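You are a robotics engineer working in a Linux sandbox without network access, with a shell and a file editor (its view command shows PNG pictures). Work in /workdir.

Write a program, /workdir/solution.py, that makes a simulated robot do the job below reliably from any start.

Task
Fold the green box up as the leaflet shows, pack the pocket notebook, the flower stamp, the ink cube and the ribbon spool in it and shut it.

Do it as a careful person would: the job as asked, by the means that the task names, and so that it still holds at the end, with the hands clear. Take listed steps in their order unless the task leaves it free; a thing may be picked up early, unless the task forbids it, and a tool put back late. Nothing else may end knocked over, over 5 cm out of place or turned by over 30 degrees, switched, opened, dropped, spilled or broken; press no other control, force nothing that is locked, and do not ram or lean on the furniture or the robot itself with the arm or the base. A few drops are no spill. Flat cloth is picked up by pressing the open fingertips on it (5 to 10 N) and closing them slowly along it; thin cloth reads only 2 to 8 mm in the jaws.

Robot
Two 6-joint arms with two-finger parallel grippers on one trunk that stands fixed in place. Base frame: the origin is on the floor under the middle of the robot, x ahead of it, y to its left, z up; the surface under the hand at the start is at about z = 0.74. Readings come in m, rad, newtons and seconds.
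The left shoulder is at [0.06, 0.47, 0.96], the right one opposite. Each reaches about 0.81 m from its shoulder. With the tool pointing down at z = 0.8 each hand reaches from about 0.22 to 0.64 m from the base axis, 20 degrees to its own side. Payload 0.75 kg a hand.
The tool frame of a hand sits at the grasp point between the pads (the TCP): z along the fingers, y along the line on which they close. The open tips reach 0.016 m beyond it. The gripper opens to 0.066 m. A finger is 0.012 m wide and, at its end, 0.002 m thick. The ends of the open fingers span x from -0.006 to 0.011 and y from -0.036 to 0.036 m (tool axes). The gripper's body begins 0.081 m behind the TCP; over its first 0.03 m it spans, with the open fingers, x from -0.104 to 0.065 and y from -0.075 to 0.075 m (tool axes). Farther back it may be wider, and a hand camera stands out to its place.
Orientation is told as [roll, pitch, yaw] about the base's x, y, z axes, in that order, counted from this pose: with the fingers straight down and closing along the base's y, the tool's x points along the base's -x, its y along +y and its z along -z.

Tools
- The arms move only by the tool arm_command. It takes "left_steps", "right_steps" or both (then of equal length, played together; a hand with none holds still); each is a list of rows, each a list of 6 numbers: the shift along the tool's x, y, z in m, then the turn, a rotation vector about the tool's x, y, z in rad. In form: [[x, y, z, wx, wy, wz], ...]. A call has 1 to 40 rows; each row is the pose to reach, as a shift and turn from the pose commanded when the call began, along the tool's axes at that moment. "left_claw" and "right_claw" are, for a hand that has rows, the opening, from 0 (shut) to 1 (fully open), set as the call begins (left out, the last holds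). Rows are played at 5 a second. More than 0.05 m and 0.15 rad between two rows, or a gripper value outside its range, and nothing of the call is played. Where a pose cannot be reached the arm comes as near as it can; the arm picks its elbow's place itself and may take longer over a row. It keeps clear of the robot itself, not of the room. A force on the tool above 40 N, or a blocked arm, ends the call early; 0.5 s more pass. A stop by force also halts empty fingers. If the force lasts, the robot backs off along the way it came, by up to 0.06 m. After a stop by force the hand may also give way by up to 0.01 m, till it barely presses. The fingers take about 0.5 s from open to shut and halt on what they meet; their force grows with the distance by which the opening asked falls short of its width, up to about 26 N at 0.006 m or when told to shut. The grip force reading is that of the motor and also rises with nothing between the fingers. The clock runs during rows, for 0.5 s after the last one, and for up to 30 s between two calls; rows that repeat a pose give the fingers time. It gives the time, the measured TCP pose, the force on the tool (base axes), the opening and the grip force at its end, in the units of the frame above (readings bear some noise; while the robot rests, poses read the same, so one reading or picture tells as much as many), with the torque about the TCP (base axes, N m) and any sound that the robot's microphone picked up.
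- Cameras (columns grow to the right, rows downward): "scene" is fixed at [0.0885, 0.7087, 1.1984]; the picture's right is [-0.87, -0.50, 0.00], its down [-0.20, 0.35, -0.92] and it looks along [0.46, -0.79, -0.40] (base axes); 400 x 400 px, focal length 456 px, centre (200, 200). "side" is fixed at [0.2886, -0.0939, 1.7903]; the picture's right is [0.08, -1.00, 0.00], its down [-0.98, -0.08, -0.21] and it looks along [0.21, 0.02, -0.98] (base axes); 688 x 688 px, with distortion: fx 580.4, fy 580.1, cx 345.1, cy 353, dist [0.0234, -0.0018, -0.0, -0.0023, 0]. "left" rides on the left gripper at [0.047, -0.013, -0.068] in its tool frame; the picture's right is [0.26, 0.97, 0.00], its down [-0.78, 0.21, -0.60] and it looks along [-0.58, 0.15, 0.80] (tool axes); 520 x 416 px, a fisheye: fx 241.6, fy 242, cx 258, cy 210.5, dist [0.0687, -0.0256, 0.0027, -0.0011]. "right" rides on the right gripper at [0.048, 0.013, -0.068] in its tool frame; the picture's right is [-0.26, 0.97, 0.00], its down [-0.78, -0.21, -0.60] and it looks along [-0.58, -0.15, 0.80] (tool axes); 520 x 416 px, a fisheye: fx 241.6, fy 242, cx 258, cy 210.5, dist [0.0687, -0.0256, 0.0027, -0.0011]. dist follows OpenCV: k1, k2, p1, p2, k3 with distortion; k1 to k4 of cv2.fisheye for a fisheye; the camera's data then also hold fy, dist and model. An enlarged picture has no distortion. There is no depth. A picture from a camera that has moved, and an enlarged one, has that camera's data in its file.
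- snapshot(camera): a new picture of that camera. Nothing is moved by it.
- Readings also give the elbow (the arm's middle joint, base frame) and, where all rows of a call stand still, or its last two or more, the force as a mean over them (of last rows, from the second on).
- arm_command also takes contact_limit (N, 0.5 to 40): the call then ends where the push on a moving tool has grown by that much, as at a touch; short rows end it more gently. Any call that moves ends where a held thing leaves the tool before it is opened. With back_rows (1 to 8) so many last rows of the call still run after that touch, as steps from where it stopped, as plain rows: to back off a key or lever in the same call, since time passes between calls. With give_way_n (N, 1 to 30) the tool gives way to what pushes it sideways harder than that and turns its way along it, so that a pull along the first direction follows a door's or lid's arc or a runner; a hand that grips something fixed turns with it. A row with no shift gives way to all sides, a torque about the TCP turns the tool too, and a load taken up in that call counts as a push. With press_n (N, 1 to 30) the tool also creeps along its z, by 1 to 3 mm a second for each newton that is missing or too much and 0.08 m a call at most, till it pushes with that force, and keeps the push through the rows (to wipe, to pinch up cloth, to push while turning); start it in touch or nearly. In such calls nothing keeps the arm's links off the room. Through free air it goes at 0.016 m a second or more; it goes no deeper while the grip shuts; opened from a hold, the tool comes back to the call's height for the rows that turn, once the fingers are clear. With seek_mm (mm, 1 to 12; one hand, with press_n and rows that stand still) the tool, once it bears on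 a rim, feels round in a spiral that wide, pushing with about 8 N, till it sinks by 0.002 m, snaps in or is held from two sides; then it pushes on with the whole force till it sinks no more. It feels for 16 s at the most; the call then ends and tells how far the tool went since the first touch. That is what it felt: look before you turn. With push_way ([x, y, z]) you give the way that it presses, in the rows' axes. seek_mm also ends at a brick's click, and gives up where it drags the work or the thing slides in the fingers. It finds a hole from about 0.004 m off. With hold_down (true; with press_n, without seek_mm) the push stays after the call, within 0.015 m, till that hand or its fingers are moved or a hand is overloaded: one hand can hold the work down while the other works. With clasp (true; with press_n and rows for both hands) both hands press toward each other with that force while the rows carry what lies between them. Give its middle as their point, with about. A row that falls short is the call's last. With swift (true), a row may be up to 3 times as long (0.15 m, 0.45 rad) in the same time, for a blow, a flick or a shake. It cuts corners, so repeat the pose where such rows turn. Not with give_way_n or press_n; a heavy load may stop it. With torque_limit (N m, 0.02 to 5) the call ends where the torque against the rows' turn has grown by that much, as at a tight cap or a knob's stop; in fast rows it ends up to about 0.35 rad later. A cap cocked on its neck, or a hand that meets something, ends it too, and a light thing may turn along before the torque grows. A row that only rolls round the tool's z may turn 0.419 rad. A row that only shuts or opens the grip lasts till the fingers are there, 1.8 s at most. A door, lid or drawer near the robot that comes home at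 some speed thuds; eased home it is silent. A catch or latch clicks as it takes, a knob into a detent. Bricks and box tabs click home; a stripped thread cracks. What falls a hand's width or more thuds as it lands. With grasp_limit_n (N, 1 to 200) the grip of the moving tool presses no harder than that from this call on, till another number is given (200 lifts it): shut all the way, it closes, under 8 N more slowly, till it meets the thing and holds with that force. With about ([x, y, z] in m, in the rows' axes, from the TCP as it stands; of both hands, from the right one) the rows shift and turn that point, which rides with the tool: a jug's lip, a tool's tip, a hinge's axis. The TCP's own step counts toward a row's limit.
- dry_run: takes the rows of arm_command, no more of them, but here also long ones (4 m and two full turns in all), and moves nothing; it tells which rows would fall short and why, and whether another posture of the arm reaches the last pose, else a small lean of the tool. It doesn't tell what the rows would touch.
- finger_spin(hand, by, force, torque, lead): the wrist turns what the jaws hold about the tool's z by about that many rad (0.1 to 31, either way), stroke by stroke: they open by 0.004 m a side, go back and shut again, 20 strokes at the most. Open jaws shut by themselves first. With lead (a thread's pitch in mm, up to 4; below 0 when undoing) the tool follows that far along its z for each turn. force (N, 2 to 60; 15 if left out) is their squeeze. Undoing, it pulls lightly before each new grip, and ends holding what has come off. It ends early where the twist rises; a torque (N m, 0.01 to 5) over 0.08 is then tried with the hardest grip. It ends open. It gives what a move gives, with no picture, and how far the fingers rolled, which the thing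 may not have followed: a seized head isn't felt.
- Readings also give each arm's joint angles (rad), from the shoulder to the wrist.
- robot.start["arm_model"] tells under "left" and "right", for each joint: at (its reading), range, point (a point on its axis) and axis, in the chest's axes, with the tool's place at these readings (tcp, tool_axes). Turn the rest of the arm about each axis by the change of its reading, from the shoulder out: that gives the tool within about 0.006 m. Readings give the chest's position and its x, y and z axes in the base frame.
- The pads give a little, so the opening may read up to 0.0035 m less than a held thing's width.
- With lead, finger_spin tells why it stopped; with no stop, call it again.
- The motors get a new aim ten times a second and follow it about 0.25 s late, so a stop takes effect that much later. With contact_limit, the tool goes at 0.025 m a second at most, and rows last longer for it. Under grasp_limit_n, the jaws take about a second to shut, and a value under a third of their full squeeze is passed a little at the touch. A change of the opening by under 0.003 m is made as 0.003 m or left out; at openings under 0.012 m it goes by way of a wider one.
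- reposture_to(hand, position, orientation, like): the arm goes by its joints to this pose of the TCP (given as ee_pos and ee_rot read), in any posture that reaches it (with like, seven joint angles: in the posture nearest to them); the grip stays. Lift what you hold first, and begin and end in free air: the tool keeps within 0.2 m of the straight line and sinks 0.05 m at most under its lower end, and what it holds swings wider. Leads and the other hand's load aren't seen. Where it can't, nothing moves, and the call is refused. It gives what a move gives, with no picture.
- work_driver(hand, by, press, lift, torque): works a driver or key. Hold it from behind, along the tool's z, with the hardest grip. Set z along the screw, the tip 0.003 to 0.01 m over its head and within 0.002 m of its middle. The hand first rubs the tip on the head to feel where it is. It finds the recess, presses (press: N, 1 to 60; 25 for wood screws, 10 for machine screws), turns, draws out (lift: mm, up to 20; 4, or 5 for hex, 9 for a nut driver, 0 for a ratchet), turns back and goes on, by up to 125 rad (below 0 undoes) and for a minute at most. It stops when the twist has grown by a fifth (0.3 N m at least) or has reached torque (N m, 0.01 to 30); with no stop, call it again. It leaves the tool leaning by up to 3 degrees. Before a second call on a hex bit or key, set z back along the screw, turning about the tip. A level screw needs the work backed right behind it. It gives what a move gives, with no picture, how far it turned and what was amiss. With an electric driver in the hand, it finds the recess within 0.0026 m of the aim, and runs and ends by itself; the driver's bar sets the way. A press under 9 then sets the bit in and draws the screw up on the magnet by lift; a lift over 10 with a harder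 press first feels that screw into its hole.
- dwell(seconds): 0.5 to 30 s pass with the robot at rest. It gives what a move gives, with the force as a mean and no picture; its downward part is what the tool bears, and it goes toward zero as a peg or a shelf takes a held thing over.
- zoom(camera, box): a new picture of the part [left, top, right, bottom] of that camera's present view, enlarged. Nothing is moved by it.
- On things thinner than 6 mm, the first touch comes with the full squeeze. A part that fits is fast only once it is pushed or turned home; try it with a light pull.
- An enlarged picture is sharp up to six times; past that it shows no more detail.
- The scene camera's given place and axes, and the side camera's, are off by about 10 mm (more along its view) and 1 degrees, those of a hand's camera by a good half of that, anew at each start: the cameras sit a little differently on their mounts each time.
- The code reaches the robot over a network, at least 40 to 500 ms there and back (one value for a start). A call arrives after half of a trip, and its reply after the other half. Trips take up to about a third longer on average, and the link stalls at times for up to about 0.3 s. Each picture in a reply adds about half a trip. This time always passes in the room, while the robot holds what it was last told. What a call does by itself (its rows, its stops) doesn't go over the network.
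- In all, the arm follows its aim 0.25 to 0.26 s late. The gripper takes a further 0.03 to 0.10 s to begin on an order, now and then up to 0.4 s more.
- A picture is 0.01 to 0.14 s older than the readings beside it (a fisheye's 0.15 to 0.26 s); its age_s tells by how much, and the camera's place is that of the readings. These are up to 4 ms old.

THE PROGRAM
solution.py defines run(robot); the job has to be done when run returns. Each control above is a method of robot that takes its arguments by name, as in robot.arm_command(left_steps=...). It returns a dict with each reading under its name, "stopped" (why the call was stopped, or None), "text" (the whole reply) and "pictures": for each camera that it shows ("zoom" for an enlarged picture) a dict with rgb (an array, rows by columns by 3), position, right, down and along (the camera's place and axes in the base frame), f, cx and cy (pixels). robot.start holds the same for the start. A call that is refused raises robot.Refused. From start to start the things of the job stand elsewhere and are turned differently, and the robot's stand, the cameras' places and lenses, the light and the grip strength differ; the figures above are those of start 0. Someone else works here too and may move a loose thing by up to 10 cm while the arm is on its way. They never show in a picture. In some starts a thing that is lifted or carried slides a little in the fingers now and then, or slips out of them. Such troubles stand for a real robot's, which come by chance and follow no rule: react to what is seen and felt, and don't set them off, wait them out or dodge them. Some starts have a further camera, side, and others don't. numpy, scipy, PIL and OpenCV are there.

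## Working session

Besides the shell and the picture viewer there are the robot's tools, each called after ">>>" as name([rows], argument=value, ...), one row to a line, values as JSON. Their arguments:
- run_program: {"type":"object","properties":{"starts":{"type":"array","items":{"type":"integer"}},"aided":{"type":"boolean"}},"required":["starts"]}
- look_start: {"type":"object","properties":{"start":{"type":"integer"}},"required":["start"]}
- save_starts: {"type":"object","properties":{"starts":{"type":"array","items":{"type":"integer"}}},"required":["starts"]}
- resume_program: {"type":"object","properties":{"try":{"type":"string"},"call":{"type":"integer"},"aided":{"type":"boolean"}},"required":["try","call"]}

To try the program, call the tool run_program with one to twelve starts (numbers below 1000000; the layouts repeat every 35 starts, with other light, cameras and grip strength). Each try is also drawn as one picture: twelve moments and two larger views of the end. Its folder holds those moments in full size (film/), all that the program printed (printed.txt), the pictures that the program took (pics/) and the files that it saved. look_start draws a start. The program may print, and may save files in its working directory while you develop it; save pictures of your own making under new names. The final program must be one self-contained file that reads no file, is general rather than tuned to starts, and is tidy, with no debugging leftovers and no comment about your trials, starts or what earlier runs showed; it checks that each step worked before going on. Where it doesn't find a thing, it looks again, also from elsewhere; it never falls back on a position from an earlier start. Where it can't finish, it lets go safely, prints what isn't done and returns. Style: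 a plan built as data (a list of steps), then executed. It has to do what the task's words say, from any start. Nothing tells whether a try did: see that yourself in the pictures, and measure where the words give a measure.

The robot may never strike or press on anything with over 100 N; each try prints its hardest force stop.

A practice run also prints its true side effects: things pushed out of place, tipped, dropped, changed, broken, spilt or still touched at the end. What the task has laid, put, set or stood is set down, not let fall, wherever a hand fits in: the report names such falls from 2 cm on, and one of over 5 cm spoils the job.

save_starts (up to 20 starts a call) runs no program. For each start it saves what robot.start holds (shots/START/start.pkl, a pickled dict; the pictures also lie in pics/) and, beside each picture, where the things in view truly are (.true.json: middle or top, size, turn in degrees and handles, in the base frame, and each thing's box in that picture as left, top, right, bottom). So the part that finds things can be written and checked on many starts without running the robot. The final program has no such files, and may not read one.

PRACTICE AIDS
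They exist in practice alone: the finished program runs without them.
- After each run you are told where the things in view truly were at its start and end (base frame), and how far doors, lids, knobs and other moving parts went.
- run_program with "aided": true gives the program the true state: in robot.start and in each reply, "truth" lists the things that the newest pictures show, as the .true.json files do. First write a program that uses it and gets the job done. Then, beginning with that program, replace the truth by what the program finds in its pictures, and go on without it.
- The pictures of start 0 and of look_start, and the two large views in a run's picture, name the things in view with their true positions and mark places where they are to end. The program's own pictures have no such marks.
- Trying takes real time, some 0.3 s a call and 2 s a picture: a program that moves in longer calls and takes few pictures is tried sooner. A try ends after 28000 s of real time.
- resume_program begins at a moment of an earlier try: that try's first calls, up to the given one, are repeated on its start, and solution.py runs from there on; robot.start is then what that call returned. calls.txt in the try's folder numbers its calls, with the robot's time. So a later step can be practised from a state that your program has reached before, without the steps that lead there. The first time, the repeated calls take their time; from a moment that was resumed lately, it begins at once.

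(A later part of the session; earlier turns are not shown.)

```bash
cd /workdir; cat src/b_box.py src/c_see.py
```

```text
# ---------------------------------------------------------------- the box

CARD = 3.0
Panel = namedtuple("Panel", "parent hinge outward outline")
Block = namedtuple("Block", "name frame low high")


def symmetric(*half):
    return [*half, *[(-x, y) for x, y in reversed(half)]]


def both_sides(name, parent, hinge, outward, outline):
    """A panel on the right of the blank and its mirror image on the left."""
    mirror = np.array([-1, 1])
    return {name.format("right"): Panel(parent.format("right"), hinge, outward, np.array(outline)),
            name.format("left"): Panel(parent.format("left"), hinge * mirror, outward * mirror,
                                       np.array(outline)[::-1] * mirror)}


def across(name, parent, y, *half):
    return {name: Panel(parent, (0, y), (0, np.sign(y)), np.array(symmetric(*half)))}


# Outlines and creases as they lie in the flat blank: origin in the middle of the base, y toward the lid.
PANELS = {
    "base": Panel(None, (0, 0), (0, 1), np.array(symmetric((86.5, -81.6), (86.5, 81.6)))),
    **both_sides("{} side", "base", (86.5, 0), (1, 0), [(86.5, -78.3), (133.5, -78.3), (133.5, 78.3), (86.5, 78.3)]),
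    **both_sides("{} front ear", "{} side", (110.8, -78.3), (0, -1),
                 [(89.8, -137.8), (121.3, -137.8), (131.8, -118), (131.8, -78.3), (89.8, -78.3)]),
    **both_sides("{} back ear", "{} side", (110.8, 78.3), (0, 1),
                 [(89.8, 78.3), (131.8, 78.3), (131.8, 113), (121.3, 132.5), (89.8, 132.5)]),
    **across("front wall", "base", -81.6, (88, -128.6), (88, -81.6)),
    **across("wall top", "front wall", -128.6, (83.5, -135.2), (83.5, -128.6)),
    **across("inner wall", "wall top", -135.2, (30, -180), (32, -182.8), (63, -182.8), (65, -180), (80.7, -180),
             (83.5, -135.2)),
    **across("back wall", "base", 81.6, (86.5, 81.6), (86.5, 128.6)),
    **across("lid", "back wall", 128.6, (82.1, 128.6), (82.1, 281.7)),
    **both_sides("{} lid wing", "lid", (82.1, 205), (1, 0),
                 [(82.1, 135), (89.5, 136.7), (97.3, 141.5), (105.4, 150.2), (113.5, 163), (121.3, 178),
                  (121.3, 260), (82.1, 275.3)]),
    **across("lid flap", "lid", 281.7, (77, 281.7), (65.7, 320.5)),
}
CREASED = [name for name in PANELS if name != "base"]
# A crease's frame has x along the crease, y out along the unfolded panel and z out of the inner face.
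CREASE = {name: pose(np.r_[p.hinge, 0], np.stack([np.cross([*p.outward, 0], Z), [*p.outward, 0], Z], 1))
          for name, p in PANELS.items()}
OUTLINE = {name: carry(inverse(CREASE[name]), np.c_[p.outline, np.zeros(len(p.outline))]) for name, p in PANELS.items()}
LENGTH = {name: outline[:, 1].max() for name, outline in OUTLINE.items()}
BREADTH = {name: np.ptp(outline[:, 0]) for name, outline in OUTLINE.items()}


def full_height(name, spots, margin=12):
    """Those of the spots along a crease at which its panel has its whole length."""
    edge = OUTLINE[name][OUTLINE[name][:, 1] > LENGTH[name] - 1, 0]
    return [spot for spot in spots if edge.min() + margin <= spot <= edge.max() - margin]


class Box:
    """Where the box stands and how far each crease is folded."""

    def __init__(self, place):
        self.place = place
        self.angle = dict.fromkeys(PANELS, 0.0)

    def folded(self, angles):
        box = copy.deepcopy(self)
        box.angle.update(angles)
        return box

    def crease(self, name):
        parent = PANELS[name].parent
        return self.place if parent is None else self.panel(parent) @ inverse(CREASE[parent]) @ CREASE[name]

    def panel(self, name):
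        return self.crease(name) @ turn(0, self.angle[name])

    def blocks(self):
        return [Block(name, self.panel(name), outline.min(0) - Z * CARD / 2, outline.max(0) + Z * CARD / 2)
                for name, outline in OUTLINE.items()]


# ---------------------------------------------------------------- pictures

TABLE = 740.0
Edges = namedtuple("Edges", "owner points normals targets sigmas")


def blurred(image, sigma):
    return cv2.GaussianBlur(image.astype(np.float32), (0, 0), sigma)


def disc(radius):
    return cv2.getStructuringElement(cv2.MORPH_ELLIPSE, (2 * radius + 1, 2 * radius + 1))


def table_colour(picture):
    """The colour of the table round the largest green patch, as gains that average 1."""
    rgb = blurred(picture["rgb"], 1) + 6
    green = (rgb[..., 1] > 1.2 * rgb[..., 0]) & (rgb[..., 1] > 1.08 * rgb[..., 2])
    count, labels, stats, _ = cv2.connectedComponentsWithStats(green.astype(np.uint8))
    if count < 2 or stats[1:, 4].max() < 300:
        return None
    patch = (labels == 1 + stats[1:, 4].argmax()).astype(np.uint8)
    ring = rgb[cv2.dilate(patch, disc(14)) > cv2.dilate(patch, disc(4))]
    ring = ring[ring[:, 1] > 1.25 * np.median(rgb[patch > 0, 1])]
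    return np.median(ring / ring.mean(1, keepdims=True), 0) if len(ring) > 50 else None


class View:
    """A picture, balanced so that the table is grey, and the place of its camera."""

    def __init__(self, picture, place, white):
        self.place, self.model, self.dist = place, picture.get("model"), picture.get("dist")
        self.focal = np.array([picture["f"], picture.get("fy", picture["f"])])
        self.centre = np.array([picture["cx"], picture["cy"]]) - 0.5
        self.rgb = picture["rgb"] / np.float32(white)
        red, green, blue = np.moveaxis(self.rgb, -1, 0)
        self.green = green - red - 3 * np.maximum(blue - 1.1 * green, 0)
        light = blurred(green, 0.8)
        share = blurred(self.green, 0.8) / (light + 8)
        card = share > 0.17
        dark = ~card & (light < (0.95 * np.percentile(light[card], 70) if card.sum() > 200 else 0))
        dark &= blurred(red - green, 0.8) < 0.08 * light + 4
        robot = cv2.morphologyEx(dark.astype(np.uint8), cv2.MORPH_OPEN, disc(3))
        self.known = 1 - cv2.dilate(robot, disc(2)).astype(np.float32)
        self.card = np.clip((share - 0.16) / 0.1, -1, 1) * self.known

    def coloured(self, hue, saturation):
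        hues, saturations, values = np.moveaxis(cv2.cvtColor(blurred(self.rgb, 0.6), cv2.COLOR_RGB2HSV), -1, 0)
        return ((np.abs(wrap(hues - hue)) < 13) & (saturations > saturation) & (values > 25)).astype(np.float32)

    def grey(self):
        """1 where the picture has the table's colour, -1 where it shows something else, 0 on the robot."""
        saturations = cv2.cvtColor(blurred(self.rgb, 1.5) + 4, cv2.COLOR_RGB2HSV)[..., 1]
        return np.where(saturations < 0.075, 1, -1) * self.known

    def project(self, points):
        x, y, z = np.moveaxis(carry(inverse(self.place), points), -1, 0)
        if self.model == "fisheye":
            off = np.hypot(x, y) + 1e-9
            angle = np.minimum(np.arctan2(off, z), 1.5)
            scale = angle * np.polyval([*self.dist[::-1], 1], angle ** 2) / off
            x, y = x * scale, y * scale
        else:
            x, y = x / np.maximum(z, 1e-3), y / np.maximum(z, 1e-3)
            if self.dist is not None:
                k1, k2, p1, p2, k3 = self.dist
                r2 = np.minimum(x * x + y * y, 2)
                scale = np.polyval([k3, k2, k1, 1], r2)
                x, y = (x * scale + 2 * p1 * x * y + p2 * (r2 + 2 * x * x),
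                        y * scale + 2 * p2 * x * y + p1 * (r2 + 2 * y * y))
        return np.stack([x, y], -1) * self.focal + self.centre

    def sample(self, image, points):
        """The image's values where the points show; 0 for those out of the picture."""
        u, v = np.moveaxis(self.project(points), -1, 0)
        return map_coordinates(image, [v, u], order=1)

    def pixel(self, points):
        """The size of a pixel at the points."""
        return np.linalg.norm(points - self.place[:3, 3], axis=-1) / self.focal[0]


def grid(xs, ys, z):
    return np.stack(np.broadcast_arrays(xs[:, None], ys, z), -1).astype(float)


def search(views, points, weights, around, reach, swing, step=5.0, swing_step=3.0):
    """The pose on the table, near around, at which the weighted points show greenest, and its score."""
    cells = np.ceil(np.array(reach) / step).astype(int)
    rim = int(np.linalg.norm(points[:, :2], axis=1).max() / step) + 2
    xs, ys = (around[i, 3] + step * np.arange(-cells[i] - rim, cells[i] + rim + 1) for i in (0, 1))
    heights, layer = np.unique(np.round(points[:, 2] / step), return_inverse=True)
    maps = [sum(view.sample(view.card, grid(xs, ys, around[2, 3] + step * height)) for view in views)
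            for height in heights]
    best = -np.inf, None
    for yaw in heading(around) + np.arange(-swing, swing + 0.01, swing_step):
        corners = np.round(carry(turn(2, yaw), points)[:, :2] / step).astype(int) + rim
        scores = sum(weight * maps[k][i:i + 2 * cells[0] + 1, j:j + 2 * cells[1] + 1]
                     for (i, j), k, weight in zip(corners, layer, weights))
        i, j = np.unravel_index(scores.argmax(), scores.shape)
        if scores[i, j] > best[0]:
            best = scores[i, j], shift(xs[rim + i], ys[rim + j], around[2, 3]) @ turn(2, yaw)
    return best[1], best[0] / np.abs(weights).sum()


# ---------------------------------------------------------------- seeing the box

def sides(outline):
    return list(zip(outline, np.roll(outline, -1, 0)))


def bounding_planes(name):
    """Normals, offsets and whether it is green, for each face of a panel. The cut edges are brown."""
    hull = cv2.convexHull(OUTLINE[name][:, :2].astype(np.float32))[:, 0]
    faces = [(0, 0, side, CARD / 2, 1) for side in (-1, 1)]
    for a, b in sides(hull):
        normal = unit(np.array([b[1] - a[1], a[0] - b[0]]))
        middle = carry(CREASE[name], [*(a + b) / 2, 0])
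        joined = [n for n in CREASED if name in (n, PANELS[n].parent) and abs(carry(inverse(CREASE[n]), middle)[1]) < 0.1
                  and np.hypot(*(b - a)) < 1.4 * BREADTH[n] + 12]
        faces.append((*normal, 0, normal @ a, bool(joined)))
    return np.array(faces, np.float32)


def rim_points(name, gap=5):
    """Points along the outline of both faces of a panel, and the outline's direction there."""
    found = [(a + unit(b - a) * along + side * Z * CARD / 2, unit(b - a))
             for a, b in sides(OUTLINE[name]) for side in (-1, 1)
             for along in np.arange(3, np.linalg.norm(b - a) - 2.5, gap)]
    return np.moveaxis(np.array(found), 1, 0)


def face_points(name, gap=13):
    low, high = OUTLINE[name].min(0), OUTLINE[name].max(0)
    points = grid(*[np.linspace(low[i] + 2, high[i] - 2, int((high[i] - low[i]) / gap) + 2) for i in (0, 1)], 0)
    points = points.reshape(-1, 3)
    return points[(points @ FACES[name][:, :3].T < FACES[name][:, 3]).all(1)]


FACES = {name: bounding_planes(name) for name in PANELS}
RIMS = {name: rim_points(name) for name in PANELS}
SPOTS = {name: face_points(name) for name in PANELS}
CARRIED = {name: [name] for name in PANELS}
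for _name in reversed(CREASED):
    CARRIED[PANELS[_name].parent] += CARRIED[_name]


def cast(box, eye, points, names=PANELS):
    """For the rays from eye through the points: how far on each meets the box (1 at its point), and if on green."""
    rays = (points - eye).reshape(-1, 3).astype(np.float32)
    depth, green = np.full(len(rays), np.inf, np.float32), np.zeros(len(rays), np.float32)
    for name in names:
        T, faces = box.panel(name), FACES[name]
        normals = (faces[:, :3] @ T[:3, :3].T).astype(np.float32)
        slope = normals @ rays.T + np.float32(1e-9)
        reach = (faces[:, 3] - normals @ (eye - T[:3, 3])).astype(np.float32)[:, None] / slope
        entries = np.where(slope < 0, reach, 0)
        entry = entries.max(0)
        hit = np.flatnonzero((entry > 0) & (entry < np.minimum(depth, np.where(slope > 0, reach, np.inf).min(0))))
        depth[hit], green[hit] = entry[hit], faces[entries[:, hit].argmax(0), 4]
    return depth.reshape(points.shape[:-1]), green.reshape(points.shape[:-1])


def match(view, image, known, points, normals, expected, step, least):
    """Finds where, along its normal, the image runs like expected(spots) near each point."""
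    stride = step * view.pixel(points)
    spots = points[:, None] + np.arange(-14, 15)[:, None] * (stride[:, None] * normals)[:, None]
    pattern = gaussian_filter1d(expected(spots[:, 5:-5]), 1.6, axis=1, mode="nearest")[:, 3:-3]
    pattern = pattern - pattern.mean(1, keepdims=True)
    seen = sliding_window_view(view.sample(blurred(image, max(1.5 * step - 0.5, 0.3)), spots), 13, 1)
    clear = sliding_window_view(view.sample(known, spots), 13, 1).min(-1) > 0.5
    seen = seen - seen.mean(-1, keepdims=True)
    power, overlap = (pattern ** 2).sum(1)[:, None] + 1e-3, (seen * pattern[:, None]).sum(-1)
    likeness = overlap / np.sqrt(power * ((seen ** 2).sum(-1) + 1e-3))
    peaks = ((overlap >= np.maximum(np.roll(overlap, 1, 1), np.roll(overlap, -1, 1))) & clear & (likeness > 0.75)
             & (overlap > least * power))[:, 1:-1]
    best = 1 + (peaks * (overlap * likeness ** 2)[:, 1:-1] / (1 + (np.arange(-7, 8) / 7) ** 2)).argmax(1)
    before, at, after = (likeness[np.arange(len(points)), best + k] for k in (-1, 0, 1))
    offset = best - 8 + np.clip((after - before) / np.maximum(4 * at - 2 * before - 2 * after, 1e-4), -1, 1)
    good = peaks.any(1) & (power[:, 0] > 0.25)
    return good, points + (offset * stride)[:, None] * normals, stride


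def box_edges(view, box, step):
    """Measures in a view those edges of the box at which green should end; also names the panels of all it tried."""
    eye = view.place[:3, 3]
    owner = np.concatenate([[name] * RIMS[name].shape[1] for name in PANELS])
    points = np.concatenate([carry(box.panel(name), RIMS[name][0]) for name in PANELS])
    along = np.concatenate([RIMS[name][1] @ box.panel(name)[:3, :3].T for name in PANELS])
    normals = np.cross(unit(points - eye), along)
    keep = (np.linalg.norm(normals, axis=1) > 0.35) & (view.sample(view.known, points) > 0)
    owner, points, normals = owner[keep], points[keep], unit(normals[keep])
    depth, green = cast(box, eye, points[:, None] + np.array([-0.05, 0.05])[:, None] * normals[:, None])
    keep = (green[:, 0] != green[:, 1]) & (np.abs(depth.min(1) - 1) * np.linalg.norm(points - eye, axis=1) < 1.5)
    owner, points, normals = owner[keep], points[keep], normals[keep]
    if not len(points):
        return Edges(owner, points, normals, points, np.zeros(0)), owner
    good, targets, stride = match(view, view.green, view.known, points, normals,
                                  lambda spots: cast(box, eye, spots)[1], step, 6)
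    return Edges(owner[good], points[good], normals[good], targets[good], stride[good] + 0.15), owner


def camera_slopes(view, edges):
    """How each edge's miss grows with a nudge of the camera."""
    R = view.place[:3, :3]
    return -np.c_[edges.normals @ R, np.cross(edges.points - view.place[:3, 3], edges.normals) @ R]


def misses(edges):
    return ((edges.points - edges.targets) * edges.normals).sum(1)


def robust_step(slopes, miss, sigmas, moved, spreads):
    """The change that best removes the misses, held back by the spreads; also its information and the weights."""
    slopes, miss, change = slopes / sigmas[:, None], miss / sigmas, np.zeros(len(spreads))
    for tolerance in (8, 5, 3, 2, 1.4, 1, 1):
        weights = 1 / (1 + ((miss + slopes @ change) / tolerance) ** 2) ** 2
        information = slopes.T @ (slopes * weights[:, None]) / 3
        change = -np.linalg.solve(information + np.diag(spreads ** -2.0),
                                  slopes.T @ (weights * miss) / 3 + moved / spreads ** 2)
    return change, information, weights


def place_camera(view, given, measure, steps, spreads):
    """Moves a view's camera till the edges that measure(step) finds fit; returns their information and number."""
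    for step in steps:
        edges = measure(step)
        change, information, weights = robust_step(camera_slopes(view, edges), misses(edges), edges.sigmas,
                                                   apart(given, view.place), np.repeat(spreads, 3))
        view.place = view.place @ nudge(change)
    return information, weights.sum()


def place_on_blank(view, blank, reach, swing):
    """Corrects a view's camera by the flat blank."""
    seen, _ = search([view], *blank_pattern(), blank.place, (reach, reach), swing)
    given, view.place = view.place, blank.place @ inverse(seen) @ view.place
    return place_camera(view, given, lambda step: box_edges(view, blank, step)[0], (4, 3, 2, 1.2, 0.7, 0.7), (15, 0.05))


def blank_pattern(gap=14):
    """Points on and round the flat blank: 1 for green, -1 for not."""
    points = grid(np.arange(-161, 162, gap), np.arange(-210, 350, gap), CARD / 2).reshape(-1, 3)
    return points, 2 * cast(Box(np.eye(4)), 1e5 * Z, points)[1] - 1


def find_place(views, box, reach, swing):
    points = np.concatenate([carry(inverse(box.place) @ box.panel(name), SPOTS[name]) for name in PANELS])
    box.place, _ = search(views, points, np.ones(len(points)), box.place, (reach, reach), swing, 4.0, 2.0)


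def find_angle(views, box, name, angles, prior=0.0):
    """Sets a crease to the one of the angles that explains the green in the views best."""
    boxes = [box.folded({name: angle}) for angle in angles]
    corners = np.concatenate([carry(other.panel(n), OUTLINE[n]) for other in boxes for n in CARRIED[name]])
    middle, scores = corners.mean(0), -prior * (np.asarray(angles) - box.angle[name]) ** 2
    for view in views:
        eye = view.place[:3, 3]
        if (middle - eye) @ view.place[:3, 2] < 40:
            continue
        flat = (corners - eye) * (np.linalg.norm(middle - eye) / ((corners - eye) @ unit(middle - eye)))[:, None]
        axes = np.linalg.svd(flat - flat.mean(0), full_matrices=False)[2]
        local = flat @ axes.T
        gap = max(1.3, np.sqrt(np.ptp(local[:, 0]) * np.ptp(local[:, 1]) / 9000))
        points = grid(*[np.arange(local[:, i].min() - 3, local[:, i].max() + 3, gap) for i in (0, 1)], local[0, 2])
        points = points.reshape(-1, 3)
        points = (points + gap * np.random.default_rng(0).uniform(-0.5, 0.5, points.shape) * [1, 1, 0]) @ axes + eye
        card = view.sample(view.card, points)
        points, card = points[card != 0], card[card != 0]
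        behind, green = cast(box, eye, points, [n for n in PANELS if n not in CARRIED[name]])
        for i, other in enumerate(boxes):
            depth, own = cast(other, eye, points, CARRIED[name])
            scores[i] += gap ** 2 * (np.where(depth < behind, own, green) @ card)
    box.angle[name] = float(angles[scores.argmax()])


def fit_box(views, box, spreads, steps=(2, 1.2, 0.7, 0.7)):
    """Fits place and angles to the edges; returns for each panel how many edge points fit and how many should."""
    prior = np.r_[15, 15, 5, [spreads.get(name, 1.5) for name in CREASED],
                  np.repeat([(0.4, 7e-4 + 2e-6 * np.linalg.norm((view.place - box.place)[:3, 3])) for view in views], 3)]
    moved, own, views = np.zeros(len(prior)), 3 + len(CREASED), [copy.copy(view) for view in views]
    for step in steps:
        found, tried = zip(*[box_edges(view, box, step) for view in views])
        edges = Edges(*map(np.concatenate, zip(*found)))
        turning = [np.cross(T[:3, axis], edges.points - T[:3, 3]) * np.isin(edges.owner, CARRIED[name])[:, None]
                   for T, axis, name in [(box.place, 2, "base")] + [(box.crease(n), 0, n) for n in CREASED]]
        slopes = np.c_[edges.normals[:, :2], np.radians((np.array(turning) * edges.normals).sum(-1)).T,
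                       block_diag(*[camera_slopes(view, part) for view, part in zip(views, found)])]
        change, _, weights = robust_step(slopes, misses(edges), edges.sigmas, moved, prior)
        moved += change
        box.place = shift(*change[:2], 0) @ box.place @ turn(2, change[2])
        box.angle.update({name: box.angle[name] + d for name, d in zip(CREASED, change[3:own])})
        for view, d in zip(views, change[own:].reshape(-1, 6)):
            view.place = view.place @ nudge(d)
    tried = np.concatenate(tried)
    return {name: np.array([(weights[edges.owner == name] > 0.25).sum(), (tried == name).sum()]) for name in PANELS}


# ---------------------------------------------------------------- seeing the rest

# A thing looks alike when turned by its period; so many corners of its foot have its colour.
Kind = namedtuple("Kind", "size period corners hue saturation slot")
THINGS = {"pocket notebook": Kind(np.array([55, 85, 16]), 180, 2, 223, 0.36, shift(0, 38, CARD / 2) @ turn(2, 90)),
          "ribbon spool": Kind(np.array([46, 46, 18]), 15, 24, 256, 0.22, shift(-1, -24, CARD / 2)),
          "flower stamp": Kind(np.array([38, 38, 20]), 90, 4, 25, 0.17, shift(50, -22, CARD / 2)),
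          "ink cube": Kind(np.array([34, 34, 20]), 90, 4, -4, 0.28, shift(-51, -22, CARD / 2))}
AREA = (130, 860), (-760, 760)
LEAFLET_LEAN = turn(1, 30)
# The leaflet's figures: to the left of its middle, up from its foot, half width and half height.
FIGURES = [(149, 51, 44, 30), (23, 52, 52, 35), (-128, 48, 35, 35),
           *[(y, up, 46, 22) for y in (149, 50, -50, -152) for up in (137, 223)]]


def ring(count):
    angles = np.arange(count) * 360 / count
    return np.c_[cos(angles), sin(angles)]


def find_leaflet(views):
    """The leaning leaflet as a block, found by its green figures; None if no view shows it."""
    spots = [((0, y + size * wide * a, up + size * high * b), weight * high / 35)
             for y, up, wide, high in FIGURES for size, weight in ((0.55, 1), (1.35, -1)) for a, b in ring(8)]
    points, weights = map(np.array, zip(*spots))
    foot, score = search(views, carry(LEAFLET_LEAN, points), weights, shift(620, 0, TABLE), (220, 520), 36, 6.0)
    if score > 0.35:
        return Block("leaflet", foot @ LEAFLET_LEAN, np.array([-4, -216, 0]), np.array([150, 216, 315]))


def find_table(views, gap=5):
    """The corners of the part of the table's top that the views show."""
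    points = grid(*[np.arange(*span, gap) for span in AREA], TABLE)
    votes = sum(view.sample(view.grey(), points) for view in views)
    top = cv2.morphologyEx((votes > 0.5).astype(np.uint8), cv2.MORPH_OPEN, disc(2))
    _, labels, stats, _ = cv2.connectedComponentsWithStats(top)
    top = (top > 0) & (stats[labels, 4] * gap ** 2 > 15000)
    if not top.any():
        raise Trouble("the table is not in view")
    return cv2.convexHull(points[top][:, :2].astype(np.float32))[:, 0].astype(float)


def inset(corners, points):
    """How far the points lie inside a convex outline whose corners run anticlockwise."""
    along = unit(np.roll(corners, -1, 0) - corners)
    inward = np.c_[-along[:, 1], along[:, 0]]
    return (points[..., :2] @ inward.T - (corners * inward).sum(1)).min(-1)


def footprint(name):
    kind = THINGS[name]
    return (ring(24) if kind.corners > 4 else np.array([(1, -1), (1, 1), (-1, 1), (-1, -1)])) * kind.size[:2] / 2


def thing_block(name, place):
    size = THINGS[name].size
    return Block(name, place, size * [-0.5, -0.5, 0], size * [0.5, 0.5, 1])


def find_thing(view, name, table, area=AREA, gap=2.0):
    """The patch of a thing's colour that best has its shape: the doubt in mm, and its place."""
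    kind, eye, ways = THINGS[name], view.place[:3, 3], ring(36)
    points = grid(*[np.arange(*span, gap) for span in area], TABLE + kind.size[2])
    mask = view.sample(view.coloured(kind.hue, kind.saturation), points) > 0.5
    mask[mask] = inset(table, points[mask]) > 3
    yaws = np.radians(np.arange(0, 360, 1.5))
    top = footprint(name) @ np.swapaxes(about(2, yaws)[:, :2, :2], 1, 2)
    best = np.inf, None
    for outline in cv2.findContours(mask.astype(np.uint8), cv2.RETR_EXTERNAL, cv2.CHAIN_APPROX_SIMPLE)[0]:
        rim = points[outline[:, 0, 1], outline[:, 0, 0]]
        if cv2.contourArea(cv2.convexHull(outline)) * gap ** 2 < 0.5 * kind.size[0] * kind.size[1]:
            continue
        foot = (top + (eye[:2] - rim[:, :2].mean(0) - top) * kind.size[2] / (eye[2] - TABLE))[:, :kind.corners]
        beyond = (rim[:, :2] @ ways.T).max(0) - (np.concatenate([top, foot], 1) @ ways.T).max(1)
        centres = 2 * beyond @ ways / len(ways)
        rest = beyond - centres @ ways.T - np.clip(beyond.mean(1, keepdims=True), -2.5, 1)
        doubts = np.sqrt((rest ** 2).mean(1)) + view.pixel(rim[0]) / 2
        i = doubts.argmin()
        if doubts[i] < best[0]:
            best = doubts[i], pose(np.r_[centres[i], TABLE], about(2, yaws[i]))
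    return best


# ---------------------------------------------------------------- calibrating

def finger_edges(view, image, width, step):
    """Measures the outline of the dark fingers in a view whose place is given in the tool's frame."""
    points, along, inside = [], [], []
    for side in (-1, 1):
        inner, outer = np.array([-1.25, width / 2, 16]), np.array([8.3, width / 2 + 2.7, 16])
        for start, way, lengths in ((inner, X, np.linspace(2.4, 7.2, 5)),
                                    (inner, np.array([-0.35, 0.095, -1]), np.linspace(2, 50, 16)),
                                    (outer, np.array([0.215, 0.398, -1]), np.linspace(2, 30, 12))):
            points += [(start + length * way) * [1, side, 1] for length in lengths]
            along += [way * [1, side, 1]] * len(lengths)
            inside += [np.array([2, side * (width / 2 + 4), 0])] * len(lengths)
    points = np.array(points)
    normals = unit(np.cross(points - view.place[:3, 3], along))
    normals *= np.sign(((points - inside) * normals).sum(1))[:, None]
    bright = np.tile(np.clip(np.arange(-9, 10) + 0.5, 0, 1), (len(points), 1))
    good, targets, stride = match(view, image, np.ones_like(image), points, normals, lambda spots: bright, step, 25)
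    return Edges(None, points[good], normals[good], targets[good], stride[good] + 0.1)


def whitening(information, floor):
    """The matrix that turns a miss of a measured pose into standard deviations."""
    doubt = np.linalg.inv(information + np.diag(np.repeat([100, 0.3], 3) ** -2.0)) + np.diag(np.repeat(floor, 3) ** 2)
    return np.linalg.cholesky(np.linalg.inv(doubt)).T


def see_fingers(hand, views):
    """The place of a hand's camera by its fingers, and the whitening of that."""
    view = copy.copy(views[0])
    view.place, image = hand.given_mount, np.percentile([v.rgb[..., 1] for v in views], 75, axis=0)
    information, count = place_camera(view, view.place, lambda step: finger_edges(view, image, hand.width, step),
                                      (4, 4, 3, 2, 1.2, 0.7, 0.7), (4, 0.01))
    if count < 25:
        raise Trouble(f"the {hand.name} camera does not show its fingers")
    return view.place, whitening(information, (0.15, 0.001))


def fit_arms(hands, blank, sightings, fingers):
    """Fits the joints' offsets, the shoulders, the cameras' mounts and the blank's place to where the cameras were.

    A sighting is a hand, its posture, its camera's pose in the blank's frame and the whitening of that.
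    Returns each sighting's miss in standard deviations.
    """
    first = blank.place
    spreads = np.r_[40, 40, 6, np.tile([0.04] * 6 + [6] * 3 + [0.01, 0.01, 1e-4] + [4] * 3 + [0.01] * 3, 2)]

    def errors(scaled):
        x = scaled * spreads
        blank.place = shift(*x[:2], 0) @ first @ turn(2, x[2])
        for hand, own in zip(hands, x[3:].reshape(2, 18)):
            hand.offsets, hand.mount = own[:6], hand.given_mount @ nudge(own[12:])
            hand.base = pose(hand.shoulder) @ nudge(own[6:12]) @ pose(-hand.shoulder)
        return np.array([white @ apart(blank.place @ seen, hand.camera(q)) for hand, q, seen, white in sightings]
                        + [white @ apart(seen, hand.mount) for hand, (seen, white) in zip(hands, fingers)])

    scaled, weights = np.zeros(len(spreads)), np.ones(len(sightings) + 2)
    for tolerance in (30, 10, 5, 3, 3):
        miss = errors(scaled)
        slopes = np.stack([(errors(scaled + 1e-3 * e) - miss) / 1e-3 for e in np.eye(len(scaled))], -1)
        for _ in range(4):
            weighted = (slopes * weights[:, None, None]).reshape(-1, len(scaled))
            change = -np.linalg.solve(weighted.T @ slopes.reshape(-1, len(scaled)) + np.eye(len(scaled)),
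                                      weighted.T @ miss.ravel() + scaled)
            weights = 1 / (1 + ((miss + slopes @ change) ** 2).mean(1) / tolerance ** 2) ** 2
        scaled += change
    return np.sqrt((errors(scaled) ** 2).mean(1))[:-2]
```

```bash
cd /workdir; cat src/d_plan.py src/e_watch.py
```

```text
# ---------------------------------------------------------------- choosing postures and paths

PLATFORM = Block("platform", np.eye(4), np.array([-500, -700, 0]), np.array([180, 700, 835]))
LEANS = (-25, -15, -8, 0, 8, 15, 25)
Choice = namedtuple("Choice", "score hand options postures")


def finger_shape():
    back = np.repeat(np.arange(0, 60, 1.0), 8)
    across_share, outer = np.resize(np.linspace(0, 1, 4), len(back)), np.resize([0] * 4 + [1] * 4, len(back))
    return np.stack([(1 - across_share) * (-4.75 - 0.35 * back) + across_share * (4.8 + 0.215 * back),
                     np.where(outer, 2.7 + 0.398 * back, 0.095 * back), -back], 1)


FINGER = finger_shape()
SHUT_FINGERS = np.r_[FINGER, FINGER * [1, -1, 1]]


def jaws(crease, along, lean, flip):
    """Poses whose jaws close across a crease: the inner fingertip out from and above it, the hand rolled inward."""
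    def at(out, up, roll=0, width=0):
        return (crease @ shift(along, out, up) @ turn(0, roll) @ turn(1, lean)
                @ shift(-4.8 * np.sign(lean), width / 2, 0) @ turn(0, 180) @ turn(2, 180 * flip))
    return at


def leaning(hand, place, lean, spin, bearing=0):
    """A downward pose at place whose fingers point away from the shoulder by lean."""
    d = place - hand.shoulder
    return pose(place) @ turn(2, np.degrees(np.arctan2(d[1], d[0])) + bearing) @ turn(1, -lean) @ DOWN @ turn(2, spin)


def touching(panel, name, along, out, axes, face=-1):
    """The pose in which shut fingers just touch a panel's outer face (or its inner one: face 1)."""
    T = pose(carry(panel, [along, out, 0]), axes[:3, :3])
    points = carry(inverse(panel) @ T, SHUT_FINGERS)
    over = (np.abs(points[:, 0]) < BREADTH[name] / 2) & (points[:, 1] < LENGTH[name])
    return pose(face * panel[:3, 2] * ((-face * points[over, 2]).max() + CARD / 2)) @ T


def block_gap(block, centres, radii):
    local = carry(inverse(block.frame), centres)
    return (np.linalg.norm(local - np.clip(local, block.low, block.high), axis=-1) - radii).min(-1)


def ball_gap(a, b):
    (pa, ra), (pb, rb) = a, b
    square = (pa * pa).sum(-1)[..., None] + (pb * pb).sum(-1)[..., None, :] - 2 * pa @ np.swapaxes(pb, -1, -2)
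    return (np.sqrt(np.maximum(square, 0)) - ra[:, None] - rb).min(axis=(-1, -2))


class Planner(Rig):
    """Keeps the arms off the room, the work and each other."""

    def __init__(self, robot):
        super().__init__(robot)
        self.table, self.box, self.leaflet, self.things = None, None, None, {}
        self.worst = 1.0

    def obstacles(self, boxes=None):
        boxes = filter(None, [self.box]) if boxes is None else boxes
        return [PLATFORM, *filter(None, [self.leaflet]), *itertools.starmap(thing_block, self.things.items()),
                *[block for box in boxes for block in box.blocks()]]

    def clearance(self, hand, q, width, touch=None, boxes=None, other=True):
        """The free room round the hand in each posture. The fingers may touch the table and what touch names."""
        centres, radii = hand.balls(q, width)
        fingers, body = (centres[..., :FINGERS, :], radii[:FINGERS]), (centres[..., FINGERS:, :], radii[FINGERS:])
        low = (centres, radii) if touch is None else body
        room = (low[0][..., 2] - low[1]).min(-1) - TABLE
        for block in self.obstacles(boxes):
            room = np.minimum(room, block_gap(block, *body) + 8 * (block.name in PANELS))
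            if touch is None:
                room = np.minimum(room, block_gap(block, *fingers))
            elif block.name not in touch:
                room = np.minimum(room, 2 * block_gap(block, *fingers) + 4 + 12 * (block.name in PANELS))
        if other:
            second = self.other(hand)
            room = np.minimum(room, ball_gap((centres, radii), second.balls(second.goal, second.width)))
        return room

    def choices(self, hands, path, width, touch, cost=None, boxes=None, stages=None, other=True, room=20, **options):
        """Rates path(hand, **options) for every mix of the options; the best comes first.

        All poses of the path are held against the boxes, or each against its own of the stages.
        """
        mixes = [dict(zip(options, values)) for values in itertools.product(*options.values())]
        found = []
        for hand in hands:
            q = hand.solve(np.array([path(hand, **mix) for mix in mixes]))
            margin = hand.margin(q)
            fit = np.flatnonzero(margin > 0)
            if not len(fit):
                continue
            if stages:
                rooms = np.min([self.clearance(hand, q[fit, k], width, touch, [box], other)
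                                for k, box in enumerate(stages)], 0)
            else:
                rooms = self.clearance(hand, q[fit], width, touch, boxes, other).min(-1)
            found += [Choice(min(margin[i] / 0.2, free / room, 1) - (cost(**mixes[i]) if cost else 0),
                             hand, mixes[i], q[i]) for i, free in zip(fit, rooms) if free > 0]
        if not found:
            raise Trouble("no posture reaches the work")
        return sorted(found, key=lambda choice: -choice.score)

    def choose(self, choices):
        self.worst = min(self.worst, choices[0].score)
        return choices[0]

    def route(self, hand, q, width):
        """A path by the joints to posture q, lifted as far as it has to be."""
        lift = np.array([0, -1, 0, 0, 1, 0])

        def above(posture, height):
            steps = posture + np.arange(0, 0.9, 0.02)[:, None] * lift
            steps = np.clip(steps, LOW + 0.03, HIGH - 0.03)
            return steps[np.argmin(np.abs(hand.at(steps)[:, 2, 3] - height))]

        def rows(*stops):
            return np.concatenate([np.linspace(a, b, int(np.abs((b - a) * [1.2, 1.2, 1, 1, 1, 0.7]).max() / 0.08) + 2)[1:]
                                   for a, b in zip(stops, stops[1:])])

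        routes = [rows(hand.goal, q)]
        for between, height in itertools.product(([], [self.rest(hand)]), (90, 130, 180, 240, 300)):
            routes.append(rows(hand.goal, *[above(p, TABLE + height) for p in (hand.goal, *between, q)], q))
        ends = self.clearance(hand, np.array([hand.goal, q]), width)
        lacks = []
        for postures in routes:
            gone = [np.linalg.norm(hand.at(postures)[:, :3, 3] - hand.at(end)[:3, 3], axis=1) for end in (hand.goal, q)]
            wanted = np.minimum(25, np.minimum(ends[0] + 0.15 * gone[0], ends[1] + 0.15 * gone[1]) - 2)
            room = self.clearance(hand, postures, width)
            lacks.append((wanted - room).max() if (room > np.minimum(3, wanted - 3)).all() else np.inf)
            if lacks[-1] <= 0:
                break
        if min(lacks) == np.inf:
            raise Trouble(f"no free way for the {hand.name} hand")
        return list(routes[np.argmin(lacks)])

    def travel(self, hand, T, width=None):
        q = hand.solve(T) if np.ndim(T) == 2 else T
        hand.trim = np.zeros(6)
        self.play({hand: self.route(hand, q, max(hand.width, width or 0))}, {hand: np.zeros(3)},
                  None if width is None else {hand: width})

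    @staticmethod
    def rest(hand):
        return np.array([-0.25, -0.25, 1.6, 0, 1.5, 0])

    def park(self, *hands):
        for hand in hands or self.hands:
            if np.abs(hand.goal - self.rest(hand)).max() > 0.02:
                self.travel(hand, self.rest(hand))
                self.anchor(hand)


# ---------------------------------------------------------------- looking

def gaze(hand, target, distance, lean, bearing=0, spin=0):
    """The pose from which the hand's camera has the target in the part of its picture that the fingers leave free."""
    sight = hand.mount[:3, 3] - TIP + distance * np.array([-sin(10), 0, cos(10)])
    return leaning(hand, target, lean, spin, bearing) @ pose(-sight)


def spread_out(choices, start, count):
    """So many postures that differ as much as they can, in a short round from start."""
    postures = np.array([choice.postures[0] for choice in choices])
    chosen = [postures[0]]
    while len(chosen) < min(count, len(postures)):
        gaps = np.linalg.norm((postures[:, None] - chosen) * [3, 3, 2, 1, 1.5, 0.5], axis=-1)
        chosen.append(postures[gaps.min(1).argmax()])
    while chosen:
        start = chosen.pop(int(np.abs(np.array(chosen) - start).max(1).argmin()))
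        yield start


class Watcher(Planner):
    """Finds out with the cameras where everything is."""

    def __init__(self, robot):
        super().__init__(robot)
        self.cameras = robot.start["pictures"]
        self.white, self.corrections = {}, {name: np.eye(4) for name in self.cameras if name not in ("left", "right")}
        self.calibrated = False

    def correction(self, camera):
        """What leads from a camera's given pose to its true one."""
        if camera in self.corrections:
            return self.corrections[camera]
        hand = getattr(self, camera)
        return hand.camera(hand.read) @ inverse(hand.reading @ hand.given_mount)

    def picture(self, camera, points=None):
        """A new picture, enlarged on the points if there are any."""
        if points is None:
            return self.call("snapshot", camera=camera)["pictures"][camera]
        whole = self.cameras[camera]
        if camera in self.corrections:
            place = self.corrections[camera] @ camera_pose(whole)
        else:
            place = getattr(self, camera).camera(getattr(self, camera).read)
        size = np.array(whole["rgb"].shape[1::-1])
        spots = np.clip(View(whole, place, np.ones(3)).project(points), 0, size)
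        half = size / 2 * np.clip((np.ptp(spots, axis=0) / size).max() + 0.06, 0.25, 1)
        middle = np.clip((spots.min(0) + spots.max(0)) / 2, half, size - half)
        box = np.r_[middle - half, middle + half].round().astype(int).tolist()
        return self.call("zoom", camera=camera, box=box)["pictures"]["zoom"]

    def view(self, camera, points=None, picture=None):
        picture = picture or self.picture(camera, points)
        if self.white.get(camera) is None:
            self.white[camera] = table_colour(picture)
        white = np.array([1.13, 1.04, 0.83]) if self.white[camera] is None else self.white[camera]
        return View(picture, self.correction(camera) @ camera_pose(picture), white)

    def hand_view(self, hand):
        """A view from a hand, with the posture that its picture tells."""
        picture = self.picture(hand.name)
        return hand, hand.solve_as_read(camera_pose(picture) @ inverse(hand.given_mount)), self.view(hand.name, None, picture)

    def visit(self, hand, q):
        self.travel(hand, q, OPEN)
        self.wait(0.5)

    def lookout(self, hand, target, lean=25, distance=280):
        """Takes a hand to where its camera has a good view of the target."""
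        def path(hand, far, slant, bearing):
            return [gaze(hand, target, far, slant, bearing)]

        boxes = [self.box, self.box.folded({"back wall": 85, "lid": 5})][:1 + (self.box.angle["back wall"] > 20)]
        way = self.choices([hand], path, OPEN, None,
                           lambda far, slant, bearing: (far - distance) / 300 + abs(slant - lean) / 80 + abs(bearing) / 150,
                           boxes, room=45, far=distance + np.array([0, 50, 110]), slant=(0, 12, 25, 38, 50),
                           bearing=(-50, -25, 0, 25, 50))[0]
        self.visit(hand, way.postures[0])

    def find_blank(self, views):
        """Takes that guess at the blank's place whose edges the views bear out best."""
        guesses = [search([view], *blank_pattern(), shift(400, 0, TABLE + CARD / 2), (220, 380), 180, 10.0, 6.0)[0]
                   for view in views]
        counts = [sum(place_on_blank(copy.copy(view), Box(guess), 110, 12)[1] for view in views) for guess in guesses]
        if max(counts) < 220:
            raise Trouble("the flat box is not in view")
        self.box = Box(guesses[np.argmax(counts)])

    def calibrate(self, shots):
        """Fits the arms to pictures of the flat blank; returns those that agree."""
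        fingers = [see_fingers(hand, [view for owner, _, view in shots if owner is hand]) for hand in self.hands]
        for reach, swing in ((110, 12), (20, 0)):
            sightings, used = [], []
            for hand, q, view in shots:
                view.place = hand.camera(q)
                information, count = place_on_blank(view, self.box, reach, swing)
                if count > 60:
                    sightings.append((hand, q, inverse(self.box.place) @ view.place, whitening(information, (0.3, 0.001))))
                    used.append((hand, q, view))
            off = fit_arms(self.hands, self.box, sightings, fingers)
        for hand, q, view in shots:
            view.place = hand.camera(q)
        return [shot for shot, miss in zip(used, off) if miss < 2.5]

    def place_fixed_cameras(self):
        """Corrects the fixed cameras by the flat blank; those that show too little of it are left out."""
        corners, views = carry(self.box.place, blank_pattern(40)[0]), []
        for camera in list(self.corrections):
            view = self.view(camera, corners)
            given = view.place
            _, count = place_on_blank(view, self.box, 110, 12)
            if count > 110:
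                self.corrections[camera] = view.place @ inverse(given) @ self.corrections[camera]
                views.append(self.view(camera))
        return views

    def survey(self):
        """Finds the blank, the leaflet and the table, and learns how the arms and cameras truly lie."""
        self.calibrated, self.box = False, None
        for hand in self.hands:
            self.anchor(hand)
        for hand in self.hands:
            hand.offsets, hand.base, hand.mount = np.zeros(6), np.eye(4), hand.given_mount
            self.park(hand)
        fixed = [self.view(camera) for camera in self.corrections]
        for hand in self.hands:
            self.visit(hand, hand.solve(gaze(hand, np.array([390, -60 * hand.sign, TABLE]), 440, 10)))
        shots = [self.hand_view(hand) for hand in self.hands]
        self.find_blank(fixed + [view for *_, view in shots])
        self.calibrate(shots)
        for view in fixed:
            place_on_blank(view, self.box, 110, 12)
        self.leaflet = find_leaflet(fixed + [view for *_, view in shots])
        if self.leaflet is None:
            raise Trouble("the leaflet is not in view")

        def path(hand, along, far, lean, bearing, spin):
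            target = carry(self.box.place, [0, along, 0])
            return [gaze(hand, np.maximum(target, [300, -1e3, 0]), far, lean, bearing, spin)]

        for hand in self.hands:
            self.park(self.other(hand))
            ways = self.choices([hand], path, OPEN, None, room=70, along=(0, 130), far=(250, 330), lean=(0, 20, 40),
                                bearing=(-75, 0, 75), spin=range(0, 360, 45))
            for q in spread_out([way for way in ways if way.score > 0.8] or ways[:20], hand.goal, 9):
                self.visit(hand, q)
                shots.append(self.hand_view(hand))
        self.park()
        shots = self.calibrate(shots)
        if min(sum(owner is hand for owner, _, _ in shots) for hand in self.hands) < 7:
            raise Trouble("the pictures of the flat box do not agree")
        views = self.place_fixed_cameras() + [view for *_, view in shots]
        self.leaflet, self.table = find_leaflet(views) or self.leaflet, find_table(views)
        self.note_things(views, THINGS)
        self.calibrated = True

    def note_things(self, views, names, area=AREA, gap=2.5):
        """Takes each thing's place from the view that shows it best; returns the names of those not seen."""
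        missing = []
        for name in names:
            doubt, place = min((find_thing(view, name, self.table, area, gap) for view in views), key=lambda found: found[0])
            if doubt < 4.5:
                self.things[name] = place
            else:
                missing.append(name)
        return missing

    def seek(self, names):
        """Looks for things from one place after another till all are seen."""
        names = self.note_things([self.view(camera) for camera in self.corrections], names)
        spots = [self.things[name][:3, 3] for name in names if name in self.things] + [self.box.place[:3, 3]]
        for spot in spots + [np.array([x, y, TABLE]) for y in (330, -330, 0) for x in (360, 560)]:
            if not names:
                return
            hand = self.left if spot[1] > 0 else self.right
            self.park(self.other(hand))
            self.lookout(hand, spot, 5, 320)
            names = self.note_things([self.view(hand.name)], names)
        if names:
            raise Trouble(f"the {names[0]} is nowhere to be seen")

    def box_views(self, hands):
        corners = np.concatenate([carry(self.box.panel(name), OUTLINE[name]) for name in PANELS])
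        return [self.view(hand.name) for hand in hands] + [self.view(camera, corners) for camera in self.corrections]

    def look(self, names=(), hands=None):
        """Sees where the box is and how the named creases stand; the hands first go where they see them well."""
        hands = self.hands if hands is None else hands
        names = list(names)
        target = np.mean([carry(self.box.crease(name), [0, 0, 0]) for name in names or ["base"]], 0)
        for hand in sorted(hands, key=lambda hand: hand.at(hand.goal)[2, 3]):
            self.lookout(hand, 0.6 * target + 0.4 * carry(self.box.place, [0, 205 * any("lid" in n for n in names), 20]))
        self.read_box(self.box_views(hands), names)

    def read_box(self, views, names, reach=130):
        box = self.box
        find_place(views, box, reach, reach / 4)
        for _ in range(3):
            fit_box(views, box, dict.fromkeys(names, 10), (3, 1.5))
            for name in names + names[:-1]:
                find_angle(views, box, name, np.arange(-12 if "ear" in name else -2, 136, 2.0))
            tally = fit_box(views, box, dict.fromkeys(names, 6))
            unexplained = [name for name in CREASED if tally[name][1] > 30 and tally[name][0] < 0.25 * tally[name][1]]
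            if set(unexplained) <= set(names):
                break
            names = [name for name in CREASED if name in names + unexplained]
        fitting, expected = sum(tally.values())
        if fitting < 0.35 * expected + 20:
            raise Trouble("the box does not look as it should")

    def check_box(self, hand):
        """Makes sure, from where the hand is, that the box has not been moved."""
        views, box = self.box_views([hand]), copy.deepcopy(self.box)
        fitting, expected = sum(fit_box(views, box, {}, (2, 1.2, 0.7)).values())
        if fitting < 0.4 * expected - 10 or np.abs(apart(self.box.place, box.place) / np.repeat([5, 0.04], 3)).max() > 1:
            raise Trouble("the box has been moved")
```

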